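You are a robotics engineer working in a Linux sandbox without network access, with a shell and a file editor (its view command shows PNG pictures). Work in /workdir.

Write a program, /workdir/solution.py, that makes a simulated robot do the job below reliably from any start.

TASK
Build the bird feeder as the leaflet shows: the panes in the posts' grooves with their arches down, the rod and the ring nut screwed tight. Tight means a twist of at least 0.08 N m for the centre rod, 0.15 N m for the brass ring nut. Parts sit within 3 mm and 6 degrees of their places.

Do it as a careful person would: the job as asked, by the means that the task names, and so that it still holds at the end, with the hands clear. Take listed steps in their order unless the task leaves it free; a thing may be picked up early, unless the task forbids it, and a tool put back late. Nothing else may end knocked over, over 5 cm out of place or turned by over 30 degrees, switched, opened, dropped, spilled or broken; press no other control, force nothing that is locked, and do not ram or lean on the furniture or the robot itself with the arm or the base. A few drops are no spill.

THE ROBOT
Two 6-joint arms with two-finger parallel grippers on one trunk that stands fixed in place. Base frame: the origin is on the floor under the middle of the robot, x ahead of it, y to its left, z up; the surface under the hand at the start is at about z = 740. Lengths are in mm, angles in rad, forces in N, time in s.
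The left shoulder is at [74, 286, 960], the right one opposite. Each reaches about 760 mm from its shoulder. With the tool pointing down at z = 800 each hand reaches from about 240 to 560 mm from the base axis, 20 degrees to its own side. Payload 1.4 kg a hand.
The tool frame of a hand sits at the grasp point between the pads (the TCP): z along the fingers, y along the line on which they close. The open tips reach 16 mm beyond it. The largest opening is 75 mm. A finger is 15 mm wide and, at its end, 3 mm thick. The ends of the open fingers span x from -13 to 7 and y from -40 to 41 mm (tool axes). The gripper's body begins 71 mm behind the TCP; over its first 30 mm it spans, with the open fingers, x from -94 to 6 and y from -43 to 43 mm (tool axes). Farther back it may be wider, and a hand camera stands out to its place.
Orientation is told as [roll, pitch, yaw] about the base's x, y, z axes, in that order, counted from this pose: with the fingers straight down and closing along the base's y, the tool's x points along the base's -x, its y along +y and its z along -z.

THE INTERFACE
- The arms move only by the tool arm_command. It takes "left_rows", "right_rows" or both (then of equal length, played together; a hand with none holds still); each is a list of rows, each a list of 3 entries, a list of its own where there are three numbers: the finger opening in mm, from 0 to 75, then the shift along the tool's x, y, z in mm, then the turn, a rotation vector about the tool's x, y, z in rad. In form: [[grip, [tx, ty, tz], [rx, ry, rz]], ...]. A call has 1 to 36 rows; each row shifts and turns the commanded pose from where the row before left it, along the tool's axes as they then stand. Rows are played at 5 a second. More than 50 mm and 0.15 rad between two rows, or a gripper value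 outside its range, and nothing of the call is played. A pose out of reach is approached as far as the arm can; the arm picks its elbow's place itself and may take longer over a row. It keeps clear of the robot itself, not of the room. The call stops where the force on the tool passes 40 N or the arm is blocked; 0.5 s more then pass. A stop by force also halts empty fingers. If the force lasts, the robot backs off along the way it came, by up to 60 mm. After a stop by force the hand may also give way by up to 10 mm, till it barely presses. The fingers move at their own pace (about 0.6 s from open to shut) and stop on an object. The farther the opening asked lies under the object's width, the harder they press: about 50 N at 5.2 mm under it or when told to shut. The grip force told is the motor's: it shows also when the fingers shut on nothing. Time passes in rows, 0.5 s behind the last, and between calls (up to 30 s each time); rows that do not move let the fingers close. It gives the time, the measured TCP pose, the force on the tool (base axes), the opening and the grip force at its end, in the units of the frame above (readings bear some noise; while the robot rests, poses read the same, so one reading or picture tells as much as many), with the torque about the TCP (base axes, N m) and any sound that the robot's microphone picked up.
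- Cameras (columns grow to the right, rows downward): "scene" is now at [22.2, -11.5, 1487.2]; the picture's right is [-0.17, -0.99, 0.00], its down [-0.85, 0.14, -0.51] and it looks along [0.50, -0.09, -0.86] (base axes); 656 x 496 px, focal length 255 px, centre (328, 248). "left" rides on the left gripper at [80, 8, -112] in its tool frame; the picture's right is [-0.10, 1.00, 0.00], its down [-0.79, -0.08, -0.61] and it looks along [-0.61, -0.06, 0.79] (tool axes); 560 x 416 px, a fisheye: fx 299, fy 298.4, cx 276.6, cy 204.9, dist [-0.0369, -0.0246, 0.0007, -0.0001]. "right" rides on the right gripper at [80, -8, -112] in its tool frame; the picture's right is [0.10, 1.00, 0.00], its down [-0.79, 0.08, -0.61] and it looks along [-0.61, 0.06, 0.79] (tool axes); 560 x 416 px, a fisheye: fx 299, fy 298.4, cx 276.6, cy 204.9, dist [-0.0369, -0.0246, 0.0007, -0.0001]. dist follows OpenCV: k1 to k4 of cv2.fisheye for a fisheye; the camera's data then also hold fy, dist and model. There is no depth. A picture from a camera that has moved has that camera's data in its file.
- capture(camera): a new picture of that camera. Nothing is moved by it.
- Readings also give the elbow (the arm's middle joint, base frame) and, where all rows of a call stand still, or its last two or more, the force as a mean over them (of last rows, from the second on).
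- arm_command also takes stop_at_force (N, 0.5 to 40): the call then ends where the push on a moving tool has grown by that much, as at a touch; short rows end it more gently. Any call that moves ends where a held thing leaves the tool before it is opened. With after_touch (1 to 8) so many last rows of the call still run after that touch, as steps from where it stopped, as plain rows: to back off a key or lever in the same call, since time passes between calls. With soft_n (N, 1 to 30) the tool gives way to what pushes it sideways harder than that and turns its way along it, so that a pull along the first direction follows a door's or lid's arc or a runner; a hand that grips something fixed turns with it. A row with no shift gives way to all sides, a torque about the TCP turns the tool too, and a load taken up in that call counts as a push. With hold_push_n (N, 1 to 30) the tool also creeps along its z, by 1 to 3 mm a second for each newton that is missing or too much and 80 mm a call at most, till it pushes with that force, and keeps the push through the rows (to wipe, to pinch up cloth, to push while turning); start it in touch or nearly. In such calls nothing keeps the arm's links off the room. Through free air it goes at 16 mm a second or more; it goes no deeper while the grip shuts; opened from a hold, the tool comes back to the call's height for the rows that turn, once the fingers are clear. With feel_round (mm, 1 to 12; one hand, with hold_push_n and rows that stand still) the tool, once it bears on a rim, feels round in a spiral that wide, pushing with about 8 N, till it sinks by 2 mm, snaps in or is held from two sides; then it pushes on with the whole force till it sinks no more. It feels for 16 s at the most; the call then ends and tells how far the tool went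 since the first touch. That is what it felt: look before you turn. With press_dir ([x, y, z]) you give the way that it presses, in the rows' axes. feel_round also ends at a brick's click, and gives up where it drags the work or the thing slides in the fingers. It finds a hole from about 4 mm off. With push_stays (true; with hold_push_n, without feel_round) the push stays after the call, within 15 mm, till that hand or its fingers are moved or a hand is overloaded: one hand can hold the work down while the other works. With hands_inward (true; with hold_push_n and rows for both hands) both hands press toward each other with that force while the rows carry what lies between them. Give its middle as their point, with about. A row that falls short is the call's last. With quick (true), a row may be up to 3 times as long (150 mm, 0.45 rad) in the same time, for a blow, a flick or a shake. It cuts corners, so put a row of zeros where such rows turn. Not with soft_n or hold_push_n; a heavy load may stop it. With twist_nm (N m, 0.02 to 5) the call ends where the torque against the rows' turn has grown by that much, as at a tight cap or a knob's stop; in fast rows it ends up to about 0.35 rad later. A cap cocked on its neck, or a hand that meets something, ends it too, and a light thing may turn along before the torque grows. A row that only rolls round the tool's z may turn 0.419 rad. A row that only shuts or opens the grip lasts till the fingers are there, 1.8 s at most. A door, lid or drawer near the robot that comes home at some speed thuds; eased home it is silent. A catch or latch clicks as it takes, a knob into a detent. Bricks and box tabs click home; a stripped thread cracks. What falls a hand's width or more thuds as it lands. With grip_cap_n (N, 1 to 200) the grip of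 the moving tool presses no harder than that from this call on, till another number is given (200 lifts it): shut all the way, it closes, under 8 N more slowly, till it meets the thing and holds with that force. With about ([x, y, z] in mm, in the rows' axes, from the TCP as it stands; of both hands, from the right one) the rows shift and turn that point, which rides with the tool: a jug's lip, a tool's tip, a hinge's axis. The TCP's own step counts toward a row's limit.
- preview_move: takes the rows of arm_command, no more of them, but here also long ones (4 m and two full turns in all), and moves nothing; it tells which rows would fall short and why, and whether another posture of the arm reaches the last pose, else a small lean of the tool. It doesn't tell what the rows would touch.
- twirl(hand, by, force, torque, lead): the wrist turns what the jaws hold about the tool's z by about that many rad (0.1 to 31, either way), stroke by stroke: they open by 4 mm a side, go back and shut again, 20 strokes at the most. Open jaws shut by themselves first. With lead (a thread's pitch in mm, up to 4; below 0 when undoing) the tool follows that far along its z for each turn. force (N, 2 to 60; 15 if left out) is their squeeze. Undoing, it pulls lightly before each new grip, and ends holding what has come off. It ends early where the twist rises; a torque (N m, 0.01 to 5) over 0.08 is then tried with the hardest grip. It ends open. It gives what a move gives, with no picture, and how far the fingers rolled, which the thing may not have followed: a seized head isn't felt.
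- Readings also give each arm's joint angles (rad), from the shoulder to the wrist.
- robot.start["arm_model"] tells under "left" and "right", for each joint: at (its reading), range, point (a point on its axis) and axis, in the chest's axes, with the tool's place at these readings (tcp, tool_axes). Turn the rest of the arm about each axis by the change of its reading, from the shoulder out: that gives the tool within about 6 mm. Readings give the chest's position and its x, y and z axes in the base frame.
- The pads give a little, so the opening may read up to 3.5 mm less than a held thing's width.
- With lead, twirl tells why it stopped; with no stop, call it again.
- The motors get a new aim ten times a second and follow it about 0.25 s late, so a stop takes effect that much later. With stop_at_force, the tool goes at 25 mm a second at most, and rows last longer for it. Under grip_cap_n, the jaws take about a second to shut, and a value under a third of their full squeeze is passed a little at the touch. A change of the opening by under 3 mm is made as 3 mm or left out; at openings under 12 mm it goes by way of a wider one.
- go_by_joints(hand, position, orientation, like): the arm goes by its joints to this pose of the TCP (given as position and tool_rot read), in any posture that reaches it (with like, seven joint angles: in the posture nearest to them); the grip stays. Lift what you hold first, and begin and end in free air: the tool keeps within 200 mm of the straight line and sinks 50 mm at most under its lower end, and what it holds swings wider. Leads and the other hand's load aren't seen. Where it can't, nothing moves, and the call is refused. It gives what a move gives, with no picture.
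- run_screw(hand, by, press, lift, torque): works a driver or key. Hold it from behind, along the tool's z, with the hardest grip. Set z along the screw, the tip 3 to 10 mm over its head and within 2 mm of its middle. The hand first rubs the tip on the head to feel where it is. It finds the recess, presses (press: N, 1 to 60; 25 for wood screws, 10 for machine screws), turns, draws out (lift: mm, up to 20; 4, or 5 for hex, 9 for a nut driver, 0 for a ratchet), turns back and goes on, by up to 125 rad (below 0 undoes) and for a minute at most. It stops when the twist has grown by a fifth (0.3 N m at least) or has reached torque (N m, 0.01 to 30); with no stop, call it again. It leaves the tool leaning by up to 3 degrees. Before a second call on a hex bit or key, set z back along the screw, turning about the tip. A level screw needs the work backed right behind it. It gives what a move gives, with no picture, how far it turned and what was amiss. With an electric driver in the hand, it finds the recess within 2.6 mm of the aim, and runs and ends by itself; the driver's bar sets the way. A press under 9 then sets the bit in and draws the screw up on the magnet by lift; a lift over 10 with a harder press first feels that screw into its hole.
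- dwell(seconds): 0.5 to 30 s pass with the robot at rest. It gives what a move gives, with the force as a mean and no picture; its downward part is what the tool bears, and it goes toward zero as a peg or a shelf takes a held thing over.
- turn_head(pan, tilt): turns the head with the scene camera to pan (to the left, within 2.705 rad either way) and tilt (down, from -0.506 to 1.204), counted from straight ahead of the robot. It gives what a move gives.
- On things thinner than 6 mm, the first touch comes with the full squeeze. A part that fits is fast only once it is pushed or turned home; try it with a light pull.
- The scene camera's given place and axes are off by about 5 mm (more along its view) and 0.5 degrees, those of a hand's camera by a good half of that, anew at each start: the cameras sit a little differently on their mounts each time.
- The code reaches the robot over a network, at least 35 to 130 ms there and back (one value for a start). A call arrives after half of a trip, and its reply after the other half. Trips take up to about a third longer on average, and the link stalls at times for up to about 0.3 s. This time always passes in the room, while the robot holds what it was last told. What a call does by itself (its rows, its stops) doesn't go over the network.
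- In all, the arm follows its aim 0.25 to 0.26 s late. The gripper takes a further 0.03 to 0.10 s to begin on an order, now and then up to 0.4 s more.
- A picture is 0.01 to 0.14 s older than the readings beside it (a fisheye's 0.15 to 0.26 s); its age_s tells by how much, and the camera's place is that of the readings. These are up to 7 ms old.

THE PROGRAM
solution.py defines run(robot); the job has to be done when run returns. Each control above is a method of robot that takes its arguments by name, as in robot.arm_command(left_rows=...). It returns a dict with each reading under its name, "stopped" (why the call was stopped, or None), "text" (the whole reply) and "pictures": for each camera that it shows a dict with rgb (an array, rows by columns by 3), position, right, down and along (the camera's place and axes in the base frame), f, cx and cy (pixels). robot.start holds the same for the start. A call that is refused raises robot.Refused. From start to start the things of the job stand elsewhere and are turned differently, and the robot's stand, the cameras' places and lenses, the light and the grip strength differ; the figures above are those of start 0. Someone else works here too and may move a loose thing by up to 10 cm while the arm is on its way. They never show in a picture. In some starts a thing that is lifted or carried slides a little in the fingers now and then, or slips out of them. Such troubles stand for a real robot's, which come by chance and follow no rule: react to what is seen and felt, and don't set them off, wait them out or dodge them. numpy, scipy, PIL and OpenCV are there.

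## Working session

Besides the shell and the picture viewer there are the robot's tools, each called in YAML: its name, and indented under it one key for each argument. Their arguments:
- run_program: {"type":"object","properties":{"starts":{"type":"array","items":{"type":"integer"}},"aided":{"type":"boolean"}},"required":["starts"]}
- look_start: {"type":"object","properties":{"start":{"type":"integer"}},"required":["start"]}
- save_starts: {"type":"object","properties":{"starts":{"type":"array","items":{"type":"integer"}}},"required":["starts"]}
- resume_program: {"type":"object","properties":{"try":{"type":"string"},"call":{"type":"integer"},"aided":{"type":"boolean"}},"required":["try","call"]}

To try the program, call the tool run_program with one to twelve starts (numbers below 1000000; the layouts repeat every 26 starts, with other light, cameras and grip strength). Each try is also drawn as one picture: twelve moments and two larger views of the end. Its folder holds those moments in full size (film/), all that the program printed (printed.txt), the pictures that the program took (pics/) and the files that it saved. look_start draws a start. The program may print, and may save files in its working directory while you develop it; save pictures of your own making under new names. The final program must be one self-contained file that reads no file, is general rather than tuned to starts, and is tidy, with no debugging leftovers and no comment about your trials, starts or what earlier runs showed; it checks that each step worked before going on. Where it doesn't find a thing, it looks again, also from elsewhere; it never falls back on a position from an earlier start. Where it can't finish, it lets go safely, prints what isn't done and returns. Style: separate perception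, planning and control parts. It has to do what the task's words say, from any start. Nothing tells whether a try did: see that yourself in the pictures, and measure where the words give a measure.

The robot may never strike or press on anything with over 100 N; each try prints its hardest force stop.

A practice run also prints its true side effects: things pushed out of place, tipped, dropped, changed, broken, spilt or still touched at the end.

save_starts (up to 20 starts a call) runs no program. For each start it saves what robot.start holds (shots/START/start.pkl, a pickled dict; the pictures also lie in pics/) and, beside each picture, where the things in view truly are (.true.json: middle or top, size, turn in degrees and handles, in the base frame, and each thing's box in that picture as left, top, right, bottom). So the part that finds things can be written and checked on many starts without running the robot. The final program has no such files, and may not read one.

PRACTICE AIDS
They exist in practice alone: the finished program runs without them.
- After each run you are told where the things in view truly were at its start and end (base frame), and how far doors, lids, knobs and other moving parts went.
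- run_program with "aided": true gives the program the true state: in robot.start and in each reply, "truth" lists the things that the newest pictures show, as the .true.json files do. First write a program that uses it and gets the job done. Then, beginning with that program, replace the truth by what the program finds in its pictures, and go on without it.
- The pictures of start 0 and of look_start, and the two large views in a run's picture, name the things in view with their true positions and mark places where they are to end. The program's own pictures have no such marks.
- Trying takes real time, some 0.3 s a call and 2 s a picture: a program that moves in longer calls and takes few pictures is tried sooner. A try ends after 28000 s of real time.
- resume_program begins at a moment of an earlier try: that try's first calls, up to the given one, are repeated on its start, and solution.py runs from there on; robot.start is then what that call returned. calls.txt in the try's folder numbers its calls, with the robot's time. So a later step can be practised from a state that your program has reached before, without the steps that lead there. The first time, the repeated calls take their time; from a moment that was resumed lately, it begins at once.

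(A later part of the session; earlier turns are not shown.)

```bash
cd /workdir; cat src/j_grasp.py; cat tmp/ed.py tmp/h6.py tmp/h7.py
```

```text
# ======================================================================================================================
# Planning: grasps
# ======================================================================================================================

BACK_OFF, TAKE_GAP, LEAVE_GAP, TURN_GAP, LIFT, TIPS_OVER = 35.0, 12.0, 8.0, 22.0, 12.0, 4.0
STROKE_STEP, STROKE_MARGIN = 0.08, 0.07


class Hold:
    """A way to hold a thing: the arm, the tool's pose in the thing's frame, and the width between the pads.

    The hand may come in with a slight lean, which the thing takes on as the fingers shut, and may at last press down
    by some mm. A rough hold is askew, and only serves to get a thing out of a tight place.
    """

    def __init__(self, arm, grasp, width, lean=0.0, press=0.0, rough=False):
        self.arm, self.grasp, self.width, self.lean, self.press, self.rough = arm, grasp, width, lean, press, rough

    def tool(self, thing, back=0.0):
        return thing.world() @ self.grasp @ turn(X * self.lean) @ shift(0, 0, -back)


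def strain(room):
    """The cost of a posture that keeps so far from the limits."""
    return np.where(room > 0.03, 0.06 / np.maximum(room, 0.03), np.inf)


def tightness(clearance):
    return np.where(clearance > 0, 1 / (1 + np.maximum(clearance, 0) / 2), np.inf)


def still_room(world, without=()):
    """The obstacles that stay when the arms are out of the way."""
    nodes = [thing for thing in world.things if thing not in without and not world.holder(thing)]
    return Room(nodes + world.zones + [world.plate])


def grasp_costs(arm, room, kind, t, grasps, gaps, rise, past_it=True):
    """The cost of each grasp for taking or leaving a thing at pose t, from where it is lifted by rise.

    The hand has to come in along its z with the given gap, clear of all else and, with past_it, of the thing.
    """
    tools, gaps = (t @ grasps).reshape(-1, 4, 4), np.broadcast_to(gaps, grasps.shape[:-2]).ravel()
    stages = [tools, tools @ shift(0, 0, -BACK_OFF), moved_by(tools, rise * Z)]
    stages += [moved_by(tools, height * Z) for height in np.arange(35, rise - 10, 35)]
    postures, margins = arm.inverse(stages, 1)
    costs = strain(margins.min(0))
    with_thing = Room(room.nodes + [Node(t, None, kind.shape)]) if past_it else room
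    for i, stage in enumerate(postures):
        rows = np.flatnonzero(np.isfinite(costs))
        if len(rows):
            cost = tightness((with_thing if i < 2 else room).clearance(arm, stage[rows], gaps[rows]))
            costs[rows] += cost if i == 0 else 0.3 * cost
    return costs.reshape(grasps.shape[:-2])


def all_grasps(kind):
    """A kind's grasps in each of its spins."""
    return kind.spins[:, None] @ kind.grasps


def take_costs(world, thing, without=()):
    """The cost of each of a thing's grasps for each arm, and the lean that they call for: none, if there is a choice."""
    kind, room, choices = thing.kind, still_room(world, (thing, *without)), []
    neighbours = Room([node for node in room.nodes if not node.hangs_on(thing.parent)])
    racked = thing.parent is not None and thing.parent.kind is PANE_RACK
    for lean in (0.0, 0.09, -0.09, 0.15, -0.15, 0.21, -0.21)[:7 if racked else 3 if kind is PANE else 1]:
        grasps = all_grasps(kind) @ turn(X * lean)
        costs = np.array([grasp_costs(arm, room, kind, thing.world(), grasps, kind.widths + TAKE_GAP, thing.depth + LIFT)
                          for arm in world.arms])
        for arm, table in zip(world.arms, costs):
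            spin, i = np.nonzero(np.isfinite(table))
            shut = hand_parts(arm, thing.world() @ grasps[spin, i], kind.widths[i])
            table[spin, i] += np.clip(2 - np.min([neighbours.gaps(*part) for part in shut], 0) / 4, 0, 3)
        choices.append((costs + kind.costs + 5 * abs(lean), lean))
        if min(costs.min() for costs, _ in choices) < 2 + 10 * abs(lean):
            break
    return min(choices, key=lambda choice: choice[0].min())


def seat_costs(world, arm, thing, seat, grasps, widths):
    """The cost of each of some grasps for putting a thing into a seat, in each of the spins that it may have there.

    An arm that is all but stretched is too unsteady for it.
    """
    kind = thing.kind
    t, grasps = world.base.world() @ seat @ shift(0, 0, kind.fall), kind.seat_spins[:, None] @ grasps
    rise = kind.entry - kind.fall + LIFT
    costs = grasp_costs(arm, still_room(world, [thing]), kind, t, grasps, widths + LEAVE_GAP, rise, False)
    bend = arm.bend(arm.inverse(moved_by(t, (rise + 5) * Z) @ grasps, 1)[0])
    costs += np.where(bend > 0.4, 8 * np.maximum(0.65 - bend, 0), np.inf)
    if kind.thread:
        onward = np.maximum.accumulate([np.roll(costs, i, 0) for i in range(9)])
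        costs = onward[2] + 0.25 * np.isinf(onward).sum(0)
    return costs


def cheapest(costs):
    return np.unravel_index(np.argmin(costs), np.shape(costs))


def plan_seating(world, arm, seats):
    """The cheapest of some seats for what an arm holds: (cost, seat, the thing's pose in it)."""
    thing = arm.held
    costs = [seat_costs(world, arm, thing, seat, inv(thing.t)[None], arm.gap)[:, 0] for seat in seats]
    i, spin = cheapest(costs)
    return costs[i][spin], seats[i], seats[i] @ thing.kind.seat_spins[spin]


def seating_options(world, arm, thing, seats):
    """The cost of each of a kind's grasps for putting a thing in the best of some seats."""
    kind = thing.kind
    return np.min([seat_costs(world, arm, thing, seat, kind.grasps, kind.widths) for seat in seats], (0, 1))


def plan_stroke(room, arm, thing, tool, gap, margin):
    """The postures that turn a tool clockwise round an upright thing, as far as they keep a margin to the limits."""
    angles = np.arange(0, 3.5, STROKE_STEP)
    postures, margins = arm.inverse([spun(tool, thing.world()[:3, 3], -angle) for angle in angles])
    clear = room.clearance(arm, postures, gap)
    bad = (margins < margin) | (clear < min(1, clear[0] - 1)) | np.r_[False, np.abs(np.diff(postures, axis=0)).max(1) > 0.5]
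    return postures[:max(bad.argmax(), 1)] if bad.any() else postures


def plan_screwing(world, thing):
    """The hold on a thing that stands on its thread from which the longest strokes can be made.

    A lean brings the wrist nearer to the thread's axis, so that it has less far to reach.
    """
    thread, room, choices = thing.kind.thread, still_room(world, [thing]), []
    for arm, spin, lean in itertools.product(world.arms, spins(24), (0.0, 0.08, 0.16, 0.26)):
        grasp = spin @ thread.grasp @ turned_by(pose(), -lean * Y, vec(-2, 0, 10))
        tool = thing.world() @ grasp
        postures = plan_stroke(room, arm, thing, tool, thread.width + TURN_GAP, STROKE_MARGIN + 0.02)
        cost = 3 * strain(arm.room(postures)).max() + 5 * (arm.inverse(tool @ shift(0, 0, -BACK_OFF))[1] < 0.01)
        if len(postures) > 6 and np.isfinite(cost):
            choices.append((cost + 30 * lean - len(postures), Hold(arm, grasp, thread.width)))
    if not choices:
        raise Trouble("no way to turn the " + thing.name)
    return min(choices, key=first)[1]


def arm_nodes(arm, q, gap):
    """An arm's parts as they would stand in some posture."""
    frames = arm.frames(q[None])
    parts = hand_parts(arm, frames[6], gap) + [(arm.joints[i].shape, frames[i]) for i in (1, 2, 3)]
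    return [Node(poses[0], None, shape) for shape, poses in parts]


def hands_apart(hold, taker, grasps, widths):
    """How far a second hand keeps from one that holds a thing, while the one comes in and the other leaves."""
    tools = np.array([hold.grasp, hold.grasp @ shift(0, 0, -BACK_OFF / 2)])
    parts = hand_parts(hold.arm, tools, [hold.width, hold.width + LEAVE_GAP])
    giver = Room([Node(t, None, shape) for shape, poses in parts for t in poses])
    return np.min([giver.gaps(shape, poses) for back in (0, BACK_OFF / 2)
                   for shape, poses in hand_parts(taker, grasps @ shift(0, 0, -back), widths + TAKE_GAP)], 0)


def plan_hand_over(world, thing, hold, wishes, rng):
    """Where and how the other hand takes a thing over; wishes are the costs of the kind's grasps for it.

    Gives (cost, the giver's posture, the taker's hold), or None.
    """
    kind, giver, taker = thing.kind, hold.arm, world.other(hold.arm)
    spin, index = np.nonzero(np.broadcast_to(np.isfinite(wishes), all_grasps(kind).shape[:2]))
    if not len(index):
        return None
    grasps, widths = all_grasps(kind)[spin, index], kind.widths[index]
    costs = (wishes + kind.costs + kind.shallow)[index] + 3 * tightness(hands_apart(hold, taker, grasps, widths) - 2) - 0.4
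    costs += 1 + grasps[:, :3, 2] @ hold.grasp[:3, 2]
    best = np.argsort(costs)[:min(40, np.isfinite(costs).sum())]
    if not len(best):
        return None
    grasps, widths, costs = grasps[best], widths[best], costs[best]

    count = 500
    tools = np.tile(pose(), (count, 1, 1))
    tools[:, :3, 3] = rng.uniform((280, -220, 850), (580, 220, 1080), (count, 3))
    angles = rng.uniform((-2.0, 0.0, -2.0), (0.3, 1.7, 2.0), (count, 3)) * (giver.side, -1, 1)
    tools[:, :3, :3] = Rotation.from_euler("ZYZ", angles).as_matrix() @ TOOL_DOWN
    giving, margins = giver.inverse([tools, tools @ shift(0, 0, -BACK_OFF)], 1)
    away = np.linalg.norm(tools[:, :2, 3] - world.base.world()[:2, 3], axis=1)
    own = strain(margins.min(0)) + np.clip((190 - away) / 100, 0, 1) + (tools[:, 2, 3] - 850) / 400
    room = still_room(world, [thing])
    rows = np.flatnonzero(np.isfinite(own))
    rows = rows[room.clearance(giver, giving[0, rows], hold.width, (kind.shape, inv(hold.grasp))) > 20]
    taken = (tools[rows] @ inv(hold.grasp))[:, None] @ grasps
    taking, margins = taker.inverse([taken, taken @ shift(0, 0, -BACK_OFF)], 1)
    total = own[rows, None] + costs + strain(margins.min(0))
    for i, j in zip(*np.unravel_index(np.argsort(total, None)[:min(60, np.isfinite(total).sum())], total.shape)):
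        limbs = Room(arm_nodes(giver, giving[0, rows[i]], hold.width)[4:] + room.nodes)
        if limbs.clearance(taker, taking[:, i, j], widths[j] + TAKE_GAP).min() > 20:
            return total[i, j], giving[0, rows[i]], Hold(taker, grasps[j], widths[j])
    return None


def relay_options(world, arm, thing, wishes):
    """The cost of each of a kind's grasps for the other hand, if an arm is then to take the thing back as it wishes."""
    kind, costs = thing.kind, [np.full(len(wishes), np.inf)]
    for spin, i in itertools.product(kind.spins[::len(kind.spins) // 4 + 1], np.argsort(wishes + kind.costs)[:18:3]):
        if np.isfinite(wishes[i]):
            hold = Hold(arm, spin @ kind.grasps[i], kind.widths[i])
            apart = hands_apart(hold, world.other(arm), kind.grasps, kind.widths)
            costs.append(wishes[i] + 1 + kind.grasps[:, :3, 2] @ hold.grasp[:3, 2] + tightness(apart - 4))
    return np.min(costs, 0)


def plan_take(world, thing, seats, rng):
    """How to take a thing: so that it can go straight to a seat, else by a hand-over, else anyhow. None if not at all."""
    kind = thing.kind
    takes, lean = take_costs(world, thing)
    takes += rng.uniform(0, 0.4 * min(thing.misses, 3), takes.shape)

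    def hold(choice):
        return Hold(world.arms[choice[0]], all_grasps(kind)[choice[1:]], kind.widths[choice[2]], lean, kind.presses[choice[2]])

    if not np.isfinite(takes).any():
        return None
    if seats:
        wishes = np.array([seating_options(world, arm, thing, seats) for arm in world.arms])
        direct = takes + wishes[:, None]
        if direct.min() < 4.5:
            return hold(cheapest(direct))
        choices = [(direct.min(), cheapest(direct))]
        onward = [relay_options(world, arm, thing, wish) for arm, wish in zip(world.arms, wishes)][::-1]
        varied = takes + rng.uniform(0, 0.5, takes.shape) + np.minimum(onward, 9)[:, None]
        for choice in zip(*np.unravel_index(np.argsort(varied, None)[:min(6, np.isfinite(takes).sum())], takes.shape)):
            over = plan_hand_over(world, thing, hold(choice), wishes[1 - choice[0]], rng)
            if over:
                choices.append((takes[choice] + over[0], choice))
        if np.isfinite(min(choices, key=first)[0]):
            return hold(min(choices, key=first)[1])
        takes += np.where(np.isfinite(wishes.min(1)), 0, 2)[:, None, None]
    return hold(cheapest(takes))


def plan_rough_take(world, thing, rng):
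    """A rough hold on a thing that lies within easy reach but where none of its grasps has room; or None."""
    kind, t, room, count = thing.kind, thing.world(), still_room(world, [thing]), 30000
    index, changes = rng.choice(np.flatnonzero(kind.presses == 0), count), rng.uniform(-1, 1, (count, 4))
    askew = turned_by(pose(), changes[:, :3] * (0.55, 0.15, 0.45), vec(1, 0, 13))
    grasps = rng.choice(kind.spins, count) @ kind.grasps[index] @ moved_by(askew, np.outer(1.5 * changes[:, 3] - 1, Z))
    rows = np.flatnonzero((t @ grasps)[:, 2, 2] < -0.4)[:5000]
    costs = kind.costs[index[rows]] + np.linalg.norm(changes[rows, :3] * (2, 0, 2), axis=1) - 0.5 * changes[rows, 3]
    costs = [costs + grasp_costs(arm, room, kind, t, grasps[rows], kind.widths[index[rows]] + TAKE_GAP, thing.depth + LIFT)
             + (np.inf if norm((thing.middle() - arm.foot)[:2]) > 600 else 0) for arm in world.arms]
    if not np.isfinite(costs).any():
        return None
    arm, row = cheapest(costs)
    return Hold(world.arms[arm], grasps[rows[row]], kind.widths[index[rows[row]]], rough=True)


def plan_righting(world, post):
    """How an empty hand sets a tipped post upright: its hold and the tool's pose at the end; or None."""
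    t, room = post.world(), still_room(world, [post])
    upright = pose((world.base.world() @ post.seat)[:3, 3], rotation_onto(t[:3, 2], Z) @ t[:3, :3])
    arms = [arm for arm in world.arms if not arm.held]
    costs = [POST.costs + sum(grasp_costs(arm, room, POST, each, POST.grasps, POST.widths + TAKE_GAP, 0)
                              for each in (t, upright)) for arm in arms]
    if not np.isfinite(costs).any():
        return None
    arm, i = cheapest(costs)
    return Hold(arms[arm], POST.grasps[i], POST.widths[i]), upright


def plan_pairing(world, things, seats):
    """The seat for the first of some like things, chosen so that all of them can be put in with the least trouble."""
    kind = things[0].kind
    takes = np.array([take_costs(world, thing, things[:i])[0].min(1) for i, thing in enumerate(things)])
    puts = np.array([[seating_options(world, arm, things[0], [seat]) for arm in world.arms] for seat in seats])
    direct = (takes[:, None] + puts).min((2, 3))
    handed = 4 + (takes.min(2)[:, None] + (puts + kind.costs).min(2)[:, ::-1]).min(2)
    costs = np.minimum(np.minimum(direct, handed), 15)
    order = min(itertools.permutations(range(len(seats)), len(things)), key=lambda way: costs[range(len(way)), way].sum())
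    return seats[order[0]]


def plan_spot(world, arm, keep_off, rng):
    """A free place on the table, in easy reach, where an arm can put down what it holds; keep_off is a Room.

    Where the hand can't get so low, the thing is set down on its edge, to tip over from there.
    """
    thing, room = arm.held, still_room(world, [arm.held])
    brink, grasp = 25 + thing.shape.radius, inv(thing.t)
    spots = rng.uniform((215, world.sides[0] + brink, -PI), (620, world.sides[1] - brink, PI), (3000, 3))
    spots = np.array([flat(x, y, TABLE, yaw) for x, y, yaw in spots])
    rests = [rest @ spin for rest, _ in thing.kind.rests for spin in thing.kind.spins]
    rest = min(rests, key=lambda t: (t @ grasp)[2, 2].round(1))
    for tip in np.arange(0, 1.6, 0.25):
        poses = spots @ thing.kind.resting(turn(tip * unit(cross((rest @ grasp)[:3, 2], -Z))) @ rest)
        costs = strain(arm.inverse(poses @ grasp, 1)[1])
        poses, costs = poses[np.isfinite(costs)], costs[np.isfinite(costs)]
        costs += np.linalg.norm(poses[:, :2, 3] - thing.middle()[:2], axis=1) / 300
        costs += np.maximum(np.linalg.norm(poses[:, :2, 3] - arm.foot[:2], axis=1) - 380, 0) / 100
        free = np.minimum(room.gaps(thing.shape, poses), keep_off.gaps(thing.shape, poses))
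        costs += np.where(free > 13, (Room.FAR - free) / 5, np.inf)
        for i in np.argsort(costs)[:min(100, np.isfinite(costs).sum())]:
            if grasp_costs(arm, room, thing.kind, moved_by(poses[i], 3 * Z), grasp[None], arm.gap + 16, 40, False)[0] < 3:
                return poses[i]
    raise Trouble("no free place for the " + thing.name)


def height_of(thing):
    return carry(thing.world(), thing.shape.corners)[:, 2].max() - TABLE


def nearer_arm(world, point):
    return min(world.arms, key=lambda arm: norm(point - arm.foot))


def plan_pull(world, arm, thing):
    """The way over the table to where an arm gets at a thing more easily: not too far out, and clear of others."""
    room, t = still_room(world, [thing]), thing.world()
    pulls = (spins(24)[:, None, :3, 0] * vec(25, 45, 70, 100, 130)[:, None]).reshape(-1, 3)
    gaps = np.array([room.gaps(thing.shape, moved_by(t, share * pulls)) for share in np.linspace(0, 1, 9)])
    ends = thing.middle() + pulls
    costs = np.abs(np.linalg.norm((ends - arm.foot)[:, :2], axis=1) - 380) + 0.3 * np.linalg.norm(pulls, axis=1) - 4 * gaps[-1]
    costs += 30 * np.maximum(np.minimum(gaps[0], 9) - 1 - gaps.min(0), 0)
    costs += np.maximum((280, world.sides[0] + 40) - ends[:, :2], 0).sum(1)
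    return pulls[costs.argmin()]


def leaning_tools(arm, point, leans, count, rng):
    """Tool poses that lean from an arm towards a point, by an angle in some range, and are rolled anyhow."""
    angles = rng.uniform((-0.6, -leans[1], -PI), (0.6, -leans[0], PI), (count, 3))
    angles[:, 0] += math.atan2(*(point - arm.foot)[1::-1])
    tools = np.tile(pose(), (count, 1, 1))
    tools[:, :3, :3] = Rotation.from_euler("ZYZ", angles).as_matrix() @ TOOL_DOWN
    return tools


def rear_of(thing, back):
    """The place on the table just behind the middle of a thing."""
    outline = carry(thing.world(), thing.shape.beads[:, :3])
    middle = outline.mean(0)
    behind = ((outline - middle) @ back + thing.shape.beads[:, 3])[np.abs(cross(outline - middle, back)[:, 2]) < 15]
    return vec(*middle[:2], TABLE) + behind.max(initial=0) * back


def plan_sweep(arm, rooms, tools, costs, way, gap, load=None):
    """The best of some tool poses to come down to and to go along a way from: (cost, pose, the clear part of the way).

    The first of two Rooms counts for coming down, the other for going along.
    """
    shares = np.linspace(min(35 / norm(way), 1), 1, 4)
    postures, margins = arm.inverse([moved_by(tools, by) for by in (30 * Z, 0 * Z, *np.outer(shares, way))], 1)
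    costs = costs + strain(margins[:3].min(0))
    rows = np.argsort(costs)[:min(len(tools) // 3, np.isfinite(costs).sum())]
    if not len(rows):
        return np.inf, None, way
    clear = np.array([rooms[i > 1].clearance(arm, stage[rows], gap, load) for i, stage in enumerate(postures)])
    stages = np.maximum.accumulate(3 * tightness(clear) + strain(margins[:, rows]))[2:]
    costs = costs[rows] + stages + 2 * (1 - shares[:, None])
    length, row = cheapest(costs)
    return costs[length, row], tools[rows[row]], shares[length] * way


def plan_draw(world, arm, thing, rng):
    """How the tips of a shut hand draw a thing along, from just over where they touch; gives what plan_sweep does.

    They go down behind it, or on top of one that is thin or has a hollow there.
    """
    pull, count, rooms = plan_pull(world, arm, thing), 2000, [still_room(world, [thing])] * 2
    if thing.kind in (PANE, WASHER, NUT, CONE, CUP):
        beads = carry(thing.world(), thing.shape.beads[:, :3])
        costs = np.linalg.norm((beads - beads.mean(0))[:, :2], axis=1) / 5 + (beads[:, 2].max() - beads[:, 2]) / 2
        chosen = rng.choice(np.argsort(costs)[:40], count)
        points, costs, way = beads[chosen], costs[chosen], pull + 10 * unit(pull)
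    else:
        leads, rooms[0] = rng.uniform(5, 20, count), still_room(world)
        points, costs, way = rear_of(thing, -unit(pull)) - np.outer(leads, unit(pull)), leads / 10, pull + 20 * unit(pull)
    tools = leaning_tools(arm, thing.middle(), (0.0, 1.15), count, rng)
    tips = np.array(FINGERTIP) @ tools[:, :3, :3].transpose(0, 2, 1)
    tools[:, :3, 3] = points + TIPS_OVER * Z - tips[np.arange(count), tips[..., 2].argmin(1)]
    return plan_sweep(arm, rooms, tools, costs + tools[:, 2, 2], way, 0.0)


def plan_rake(world, hold, stick, thing, rng):
    """How a part in a hand goes down behind a thing and draws it nearer; gives what plan_sweep does."""
    arm, beads, count, load = hold.arm, stick.shape.beads, 600, (stick.shape, inv(hold.grasp))
    pull = plan_pull(world, arm, thing)
    back = -unit(pull)
    rear = rear_of(thing, back)
    tools = leaning_tools(arm, rear, (0.4, 1.7), count, rng)
    points = carry(load[1], beads[:, :3]) @ tools[:, :3, :3].transpose(0, 2, 1)
    low = (points[..., 2] - beads[:, 3]).argmin(1)
    tips = points[np.arange(count), low]
    tools[:, :3, 3] = rear + 2.5 * Z + 12 * back + beads[low, 3:] * (back + Z) - tips
    costs = np.maximum((points @ back).max(1) - tips @ back - 8, 0) / 10 + (TABLE + 100 - tools[:, 2, 3]) / 40
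    rooms = still_room(world, [stick]), still_room(world, [stick, thing])
    return plan_sweep(arm, rooms, tools, costs, pull - 12 * back, hold.width, load)


def plan_stick(world, thing, rng):
    """Another loose part, and the hold on it, with which a thing can be raked; or None."""
    choices = [(np.inf, None, None)]
    for stick in world.of_kind(PERCH, NUT):
        if stick is not thing and stick.seat is None and not thing.parent and min(choices, key=first)[0] > 3:
            kind, takes = stick.kind, take_costs(world, stick)[0]
            takes += rng.uniform(0, 0.3, takes.shape) - np.abs(kind.grasps[:, 0, 3]) / 60
            for arm, costs in zip(world.arms, takes):
                for i in zip(*np.unravel_index(np.argsort(costs, None)[:min(5, np.isfinite(costs).sum())], costs.shape)):
                    hold = Hold(arm, all_grasps(kind)[i], kind.widths[i[1]])
                    choices.append((costs[i] + plan_rake(world, hold, stick, thing, rng)[0], stick, hold))
    cost, stick, hold = min(choices, key=first)
    return (stick, hold) if np.isfinite(cost) else None
def _p(p): return '/workdir/'+p if '.' in p else '/workdir/src/'+p+'.py'
def sub(p,old,new,cnt=1):
    p=_p(p); s=open(p).read(); assert old in s,(p,old[:60]); open(p,'w').write(s.replace(old,new,cnt))
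def cut(p,a,b,new):
    p=_p(p); s=open(p).read(); i=s.index(a); j=s.index(b,i) if b else len(s); open(p,'w').write(s[:i]+new+s[j:])
from cp import *
job=restore('041_start147/cp1051.pkl'); W=job.world
print([(a.name,a.held and a.held.name) for a in W.arms])
for p in W.of_kind(POST): print(p.seat is not None,relative(p,W.base)[:3,3].round(1),rotvec((inv(p.seat)@relative(p,W.base))[:3,:3]).round(3))
for arm in W.arms:
    if arm.held:
        print(inv(arm.held.t).round(2))
        for seat in W.free_seats(PANE):
            cost,s,goal=plan_seating(W,arm,[seat]); f=Fitter(job.hands,arm,s,goal)
            q,m=arm.inverse([f.tool(PANE.entry+LIFT*k) for k in (2.5,2,1.5,1)])
            q1,m1=arm.inverse([f.tool(PANE.entry+LIFT*k) for k in (2.5,2,1.5,1)],1)
            print(seat[:3,3],cost,m.round(3),m1.round(3),q[-1].round(2),offset(goal,f.place(0)).round(3),offset(goal@shift(0,0,120),f.place(120)).round(3))
from cp import *
job=restore('041_start151/cp0758.pkl'); W=job.world
th=[t for t in W.of_kind(PERCH) if t.seat is None][0]; room=still_room(W,[th])
K=Kind('x',PERCH.shape,2)
meta=[]
for along in (-35,35):
  for height,width in ((-7,6),(4,10.3)):
    for roll in np.arange(0,6.28,0.2618):
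      for depth in (12,14):
        tl=np.arange(-1.35,1.36,.15); K.pinch((along,0,height),rot(Z*roll)@X,rot(Z*roll)@Y,width,depth,tl); meta+=[(along,height,round(roll,2),depth,round(t,2)) for t in tl]
G=all_grasps(K).reshape(-1,4,4); wd=np.tile(K.widths,2); T=th.world()@G; meta=meta*2; print(len(G))
for arm in W.arms:
    st=[T,T@shift(0,0,-35),moved_by(T,12*Z)]
    q,m=arm.inverse(st,1); ok=np.flatnonzero(m.min(0)>0.03)
    cl=np.array([room.clearance(arm,s[ok],wd[ok]+12) for s in q])
    print(arm.name,len(ok),(cl.min(0)>0).sum())
    for i in np.argsort(-cl.min(0))[:16:2]: j=ok[i]; print(arm.name,meta[j],T[j,:3,2].round(2),T[j,:3,1].round(2),m[:,j].round(2),cl[:,i].round(1))
```

```bash
cd /workdir; grep -n "def niches" -A26 src/g_find.py; grep -n "^def put" -A16 src/g_find.py; grep -n "\.parent\b" src/*.py | grep -v "^src/b_shape\|^src/e_arm" | cut -c1-170; grep -n "^PANE = \|^POST = \|^FRAME = \|^PERCH = \|^CUP = \|^CONE = \|^ROOF = \|^WASHER = " -A2 src/c_things.py; grep -n "class Kind" -A32 src/c_things.py
```

```text
203:def niches(world, thing, reach):
204-    """The free places near a thing, in holders or on the base, that are made for its kind: [(pose, holder)]."""
205-    places = [(seat, world.base) for seat in SEATS.get(thing.kind, ()) if world.of_kind(BASE)]
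206-    places += [(t, holder) for holder in world.of_kind(*STOCK) if STOCK[holder.kind][0] is thing.kind
207-               for t in STOCK[holder.kind][2]]
208-    taken = [other.world()[:3, 3] for other in world.of_kind(thing.kind) if other is not thing]
209-    return [(t, holder) for t, holder in places for at in [(holder.world() @ t)[:3, 3]]
210-            if norm((at - thing.middle())[:2]) < reach and all(norm(at - other) > 15 for other in taken)]
211-
212-
213-def put(world, thing, t, holder, spread):
214-    """Takes a thing to be at a candidate's place."""
215-    if holder:
216-        world.stand(thing, holder, t, STOCK[holder.kind][1] if holder.kind in STOCK else thing.kind.entry)
217-    else:
218-        world.lay(thing, t, spread, 0.01 + 4 / max(thing.shape.radius, 20))
219-
220-
221-WANTED = {POST_RACK: 1, PANE_RACK: 1, BASE: 1, PERCH_BLOCK: 1, FRAME: 1, ROD_BLOCK: 1, ROOF: 1, CONE: 1, PERCH: 4,
222-          CUP: 2, WASHER: 1, NUT: 1, ROD: 1, POST: 4, PANE: 4}
223-
224-
225-def missing(world):
226-    """The kinds of which too few are known; what comes in a holder counts only once that is known."""
227-    awaited = [STOCK[holder][0] for holder in STOCK if not world.of_kind(holder)]
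228-    return [kind for kind, count in WANTED.items() if len(world.of_kind(kind)) < count and kind not in awaited]
229-
213:def put(world, thing, t, holder, spread):
214-    """Takes a thing to be at a candidate's place."""
215-    if holder:
216-        world.stand(thing, holder, t, STOCK[holder.kind][1] if holder.kind in STOCK else thing.kind.entry)
217-    else:
218-        world.lay(thing, t, spread, 0.01 + 4 / max(thing.shape.radius, 20))
219-
220-
221-WANTED = {POST_RACK: 1, PANE_RACK: 1, BASE: 1, PERCH_BLOCK: 1, FRAME: 1, ROD_BLOCK: 1, ROOF: 1, CONE: 1, PERCH: 4,
222-          CUP: 2, WASHER: 1, NUT: 1, ROD: 1, POST: 4, PANE: 4}
223-
224-
225-def missing(world):
226-    """The kinds of which too few are known; what comes in a holder counts only once that is known."""
227-    awaited = [STOCK[holder][0] for holder in STOCK if not world.of_kind(holder)]
228-    return [kind for kind, count in WANTED.items() if len(world.of_kind(kind)) < count and kind not in awaited]
229-
src/d_vision.py:11:        self.t, self.parent, self.shape, self.name = t, parent, shape, name
src/d_vision.py:14:        return self.t if self.parent is None else self.parent.world() @ self.t
src/d_vision.py:17:        return self is other or (self.parent is not None and self.parent.hangs_on(other))
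src/f_world.py:80:        thing.t, thing.parent, thing.depth = t, None, 0.0
src/f_world.py:102:        thing.t, thing.parent, thing.depth = t, holder, depth
src/f_world.py:204:            down = unit(thing.parent.world()[2, :3] * (-1, 0, -1))
src/f_world.py:214:            if post.seat is not None and post.parent is self.base and self.try_fit(view, post).share < 0.55:
src/g_find.py:272:    if thing.parent is double.parent and world.try_fit(view, thing, start=double.t).surprise < 12:
src/g_find.py:275:    put(world, thing, t, double.parent, 20.0)
src/h_lost.py:170:    thing.t, thing.parent, thing.astray = t, None, False
src/j_grasp.py:67:    neighbours = Room([node for node in room.nodes if not node.hangs_on(thing.parent)])
src/j_grasp.py:68:    racked = thing.parent is not None and thing.parent.kind is PANE_RACK
src/j_grasp.py:400:        if stick is not thing and stick.seat is None and not thing.parent and min(choices, key=first)[0] > 3:
src/n_skills.py:67:        sights, ignoring = [], [other for other in self.world.things if other.hangs_on(thing)] + [thing.parent]
src/n_skills.py:121:            if thing in marks or (thing.parent and world.measure(view, thing)) or rediscover(world, view, thing):
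src/p_job.py:68:        if np.isfinite(cost) and not thing.parent:
253:CONE = Kind("cone", cone_shape(), 0, rests=[UPRIGHT, 2.03])
254-CONE.fits([ROD_LENGTH], (1.0, 1.0), mate=ROD, entry=ROD_LENGTH + ROD_STUD, fall=15.0)
255-CONE.pinch((0, 0, 31), X, -Z, 26, 10, fan(1.5, 0.15))
--
260:CUP = Kind("cup", cup_shape(), 0, squeeze=20.0, rests=[UPRIGHT, LYING])
261-CUP.fits([RECESS], (0.8, 0.8))
262-CUP.pinch((0, 0, 25), X, -Z, 36, 8, fan(1.6))
--
266:POST = Kind("post", post_shape(), 1, rests=[LYING], rolls=4)
267-POST.fits([TENON], (0.8, 0.8), 6)
268-for closing, (height, extra) in itertools.product((X, Y, -X, -Y), ((84, 0), (50, 0.3))):
--
276:PANE = Kind("pane", pane_shape(), 2, rests=[LYING])
277-PANE.fits([POST_LENGTH], (0.9, 0.5), 39, POST, POST_LENGTH + TENON)
278-for across in range(-24, 25, 4):
--
288:FRAME = Kind("frame", frame_shape(), 4)
289-FRAME.fits([TENON], (0.9, 0.9), 45, POST, TIP - FLOOR - POST_LENGTH)
290-for along, sign in itertools.product((-15, 0, 15), SIDES):
--
294:PERCH = Kind("perch", perch_shape(), 2, rests=[LYING - 0.04])
295-PERCH.fits([PIN], (0.6, 0.7), 35)
296-for along, angle in itertools.product((-17, 0, 17), np.radians((-45, -30, -18, 0, 18, 30, 45))):
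--
310:ROOF = Kind("roof", roof_shape(), 4)
311-ROOF.fits([SHOULDER + ROOF_PLUG - EAVE, ROOF_PLUG], (1.0, 1.0), 30, ROD, TIP + ROOF_PLUG - EAVE)
312-for angle in np.radians((0, 22.5, 45, 67.5)):
--
316:WASHER = Kind("washer", washer_shape(), 0)
317-WASHER.fits([TIP - RIDGE], (0.5, 0.5), mate=ROD)
318-WASHER.pinch((0, 0, 6.5), X, -Z, 34, 12.5, fan(0.8, 0.1))
172:class Kind:
173-    """What is known of a sort of thing beforehand: its shape, how it may lie, and how it may be gripped.
174-
175-    folds tells in how many steps round its z it looks the same (0: in any). A rest is a pose in which it stays on the
176-    table, and the turn after which that looks the same; the first is the usual one. The twins are the turns, end over
177-    end and in so many rolls round its z, after which its outline is much the same.
178-    """
179-
180-    def __init__(self, name, shape, folds, squeeze=200.0, rests=(UPRIGHT,), rolls=1):
181-        self.name, self.shape, self.folds, self.squeeze = name, shape, folds, squeeze
182-        self.spins = self.seat_spins = spins(folds or 24)
183-        self.twins = turned_by(spins(rolls)[:, None], np.outer((0, PI), X), shape.middle).reshape(-1, 4, 4)
184-        self.rests = [(self.resting(turn(X * tip)), 2 * PI if tip else folds and 2 * PI / folds) for tip in rests]
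185-        self.stances = np.array([t @ twin for t in [pose()] + [rest for rest, _ in self.rests] for twin in self.twins])
186-        self.widths = self.costs = self.shallow = self.presses = np.zeros(0)
187-        self.grasps, self.thread = np.zeros((0, 4, 4)), None
188-
189-    def fits(self, catches, play, span=0.0, mate=None, entry=0.0, fall=0.0):
190-        """How it goes in: straight down from the height entry, onto things of the kind mate, till the height fall.
191-
192-        It may catch at the heights in catches, unless its points at span from its axis are within play (x, y).
193-        It is lined up at the height hover, where it is still free to move.
194-        """
195-        self.catches, self.play, self.span, self.mate = catches, vec(*play), span, mate
196-        self.entry, self.fall = max(entry, *catches), fall
197-        self.hover = self.entry if mate is not None and mate.thread else catches[0]
198-
199-    def screws(self, lead_in, thread):
200-        """Its thread takes hold once it has gone on by lead_in."""
201-        self.thread, self.seat_spins = thread, spins(24)
202-        self.fall = self.entry - lead_in
203-
204-    def apart(self, a, b):
```

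```bash
cd /workdir; cat runs/041_start151/printed.txt | grep -v "^ \|^$" | tail -40 | cut -c1-200; cat src/k_site.py
```

```text
Trying again: the left arm stopped: stopped in row 2 (left hand): the held thing left the 
Trying again: the perch is out of reach
Trying again: the perch is out of reach
Trying again: the perch is out of reach
Trying again: the perch is out of reach
Trying again: the perch is out of reach
Trying again: the perch is out of reach
Trying again: the perch is out of reach
Trying again: the perch is out of reach
Trying again: the perch is out of reach
<run_path>.Trouble: the perch is out of reach ['2 x perch']
calls 759 sim 1488 wait 3157 cpu 153


# ======================================================================================================================
# Planning: the place to build at
# ======================================================================================================================

def fixed_room(world):
    holders = world.of_kind(PERCH_BLOCK, *STOCK)
    return Room([thing for thing in world.things if any(map(thing.hangs_on, holders))] + world.zones + [world.plate])


def plan_site(world):
    """Where both arms reach all of the feeder: square to the robot, and as near to its middle as the holders allow."""
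    quarters = round(yaw_of(world.base.t) / (PI / 2))
    sites = np.array([flat(336, y, TABLE, quarters * PI / 2) for y in range(0, 250, 5)])
    return sites[np.argmax(fixed_room(world).gaps(BASE.shape, sites) > 11)]


def sliding(a, b):
    """The poses that the base goes through from a to b."""
    way = offset(a, b)
    return np.array([between(a, b, share) for share in np.linspace(0, 1, int(norm(way[:3]) / 10 + abs(way[5]) * 15) + 2)])


def plan_slide(world, site):
    """The poses that the base goes through to a site, past the holders."""
    start, room, ways = world.base.t, fixed_room(world), []
    least = min(8, room.gaps(BASE.shape, start[None])[0] - 2)
    (x0, y0), (x1, y1) = start[:2, 3], site[:2, 3]
    for x, y, turned in itertools.product(np.linspace(x0, x1, 4), (y0, (y0 + y1) / 2, *(max(y0, y1) + vec(15, 35, 60))),
                                          (0.3, 1.0)):
        via = flat(x, y, TABLE, yaw_of(start) + turned * wrap(yaw_of(site) - yaw_of(start)))
        ways.append(np.vstack([sliding(start, via), sliding(via, site)[1:]]))
    for way in [sliding(start, site)] + sorted(ways, key=len):
        if room.gaps(BASE.shape, way).min() > least:
            return way
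    raise Trouble("no way for the base past the holders")


def swept_room(way):
    """The space that the base needs on its way and at its end."""
    around = zone_shape((-145, -115, 0), (145, 115, RIM))
    return Room([Node(t, None, BASE.shape) for t in way[::3]] + [Node(way[-1], None, around)])


def in_the_way(world, way):
    room, fixed = swept_room(way), fixed_room(world).nodes
    loose = [thing for thing in world.things if not thing.hangs_on(world.base) and thing not in fixed]
    now = Room([world.base])
    return [thing for thing in loose for t in [thing.world()[None]]
            if room.gaps(thing.shape, t)[0] < min(12, now.gaps(thing.shape, t)[0] - 2)]


def litter(world, wanted):
    """The other loose parts that lie on or against the feeder, or over a wanted one: the highest first."""
    feeder = Room([thing for thing in world.things if thing is world.base or thing.seat is not None])
    above = Room([Node(t, None, wanted.shape) for t in moved_by(wanted.world(), np.outer((6, 15, 30), Z))])
    loose = [thing for thing in world.of_kind(*SEATS)
             if thing is not wanted and thing.seat is None and not thing.started and not world.holder(thing)]
    things = [thing for thing in loose for t in [thing.world()[None]]
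              if feeder.gaps(thing.shape, t)[0] < 3 or above.gaps(thing.shape, t)[0] < -1.5]
    return sorted(things, key=lambda thing: -thing.middle()[2])


def plan_drag(world, way):
    """The hold on the base's rim that takes it farthest along a way, and through how many of its poses."""
    room, best = still_room(world, [world.base]), []
    grasps = all_grasps(BASE).reshape(-1, 4, 4)
    widths, along = np.tile(BASE.widths, 2), unit(way[-1, :3, 3] - way[0, :3, 3])
    lever = np.abs(cross((way[0] @ grasps)[:, :3, 3] - way[0, :3, 3], along)[:, 2])
    for arm in world.arms:
        costs = np.array([grasp_costs(arm, room, BASE, t, grasps, widths + TAKE_GAP, 0) for t in way[::2]])
        costs = np.maximum.accumulate(costs, 0)
        total = costs + np.tile(BASE.costs, 2) + lever / 60 + 6 * np.linspace(1, 0, len(costs))[:, None]
        if len(costs) > 1:
            total[0] = np.inf
        reached, i = cheapest(total)
        count = len(way) if reached == len(costs) - 1 else 2 * reached + 1
        best.append((total[reached, i], Hold(arm, grasps[i], widths[i]), count))
    if not np.isfinite(min(best, key=first)[0]):
        raise Trouble("no hold on the base")
    return min(best, key=first)[1:]
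```

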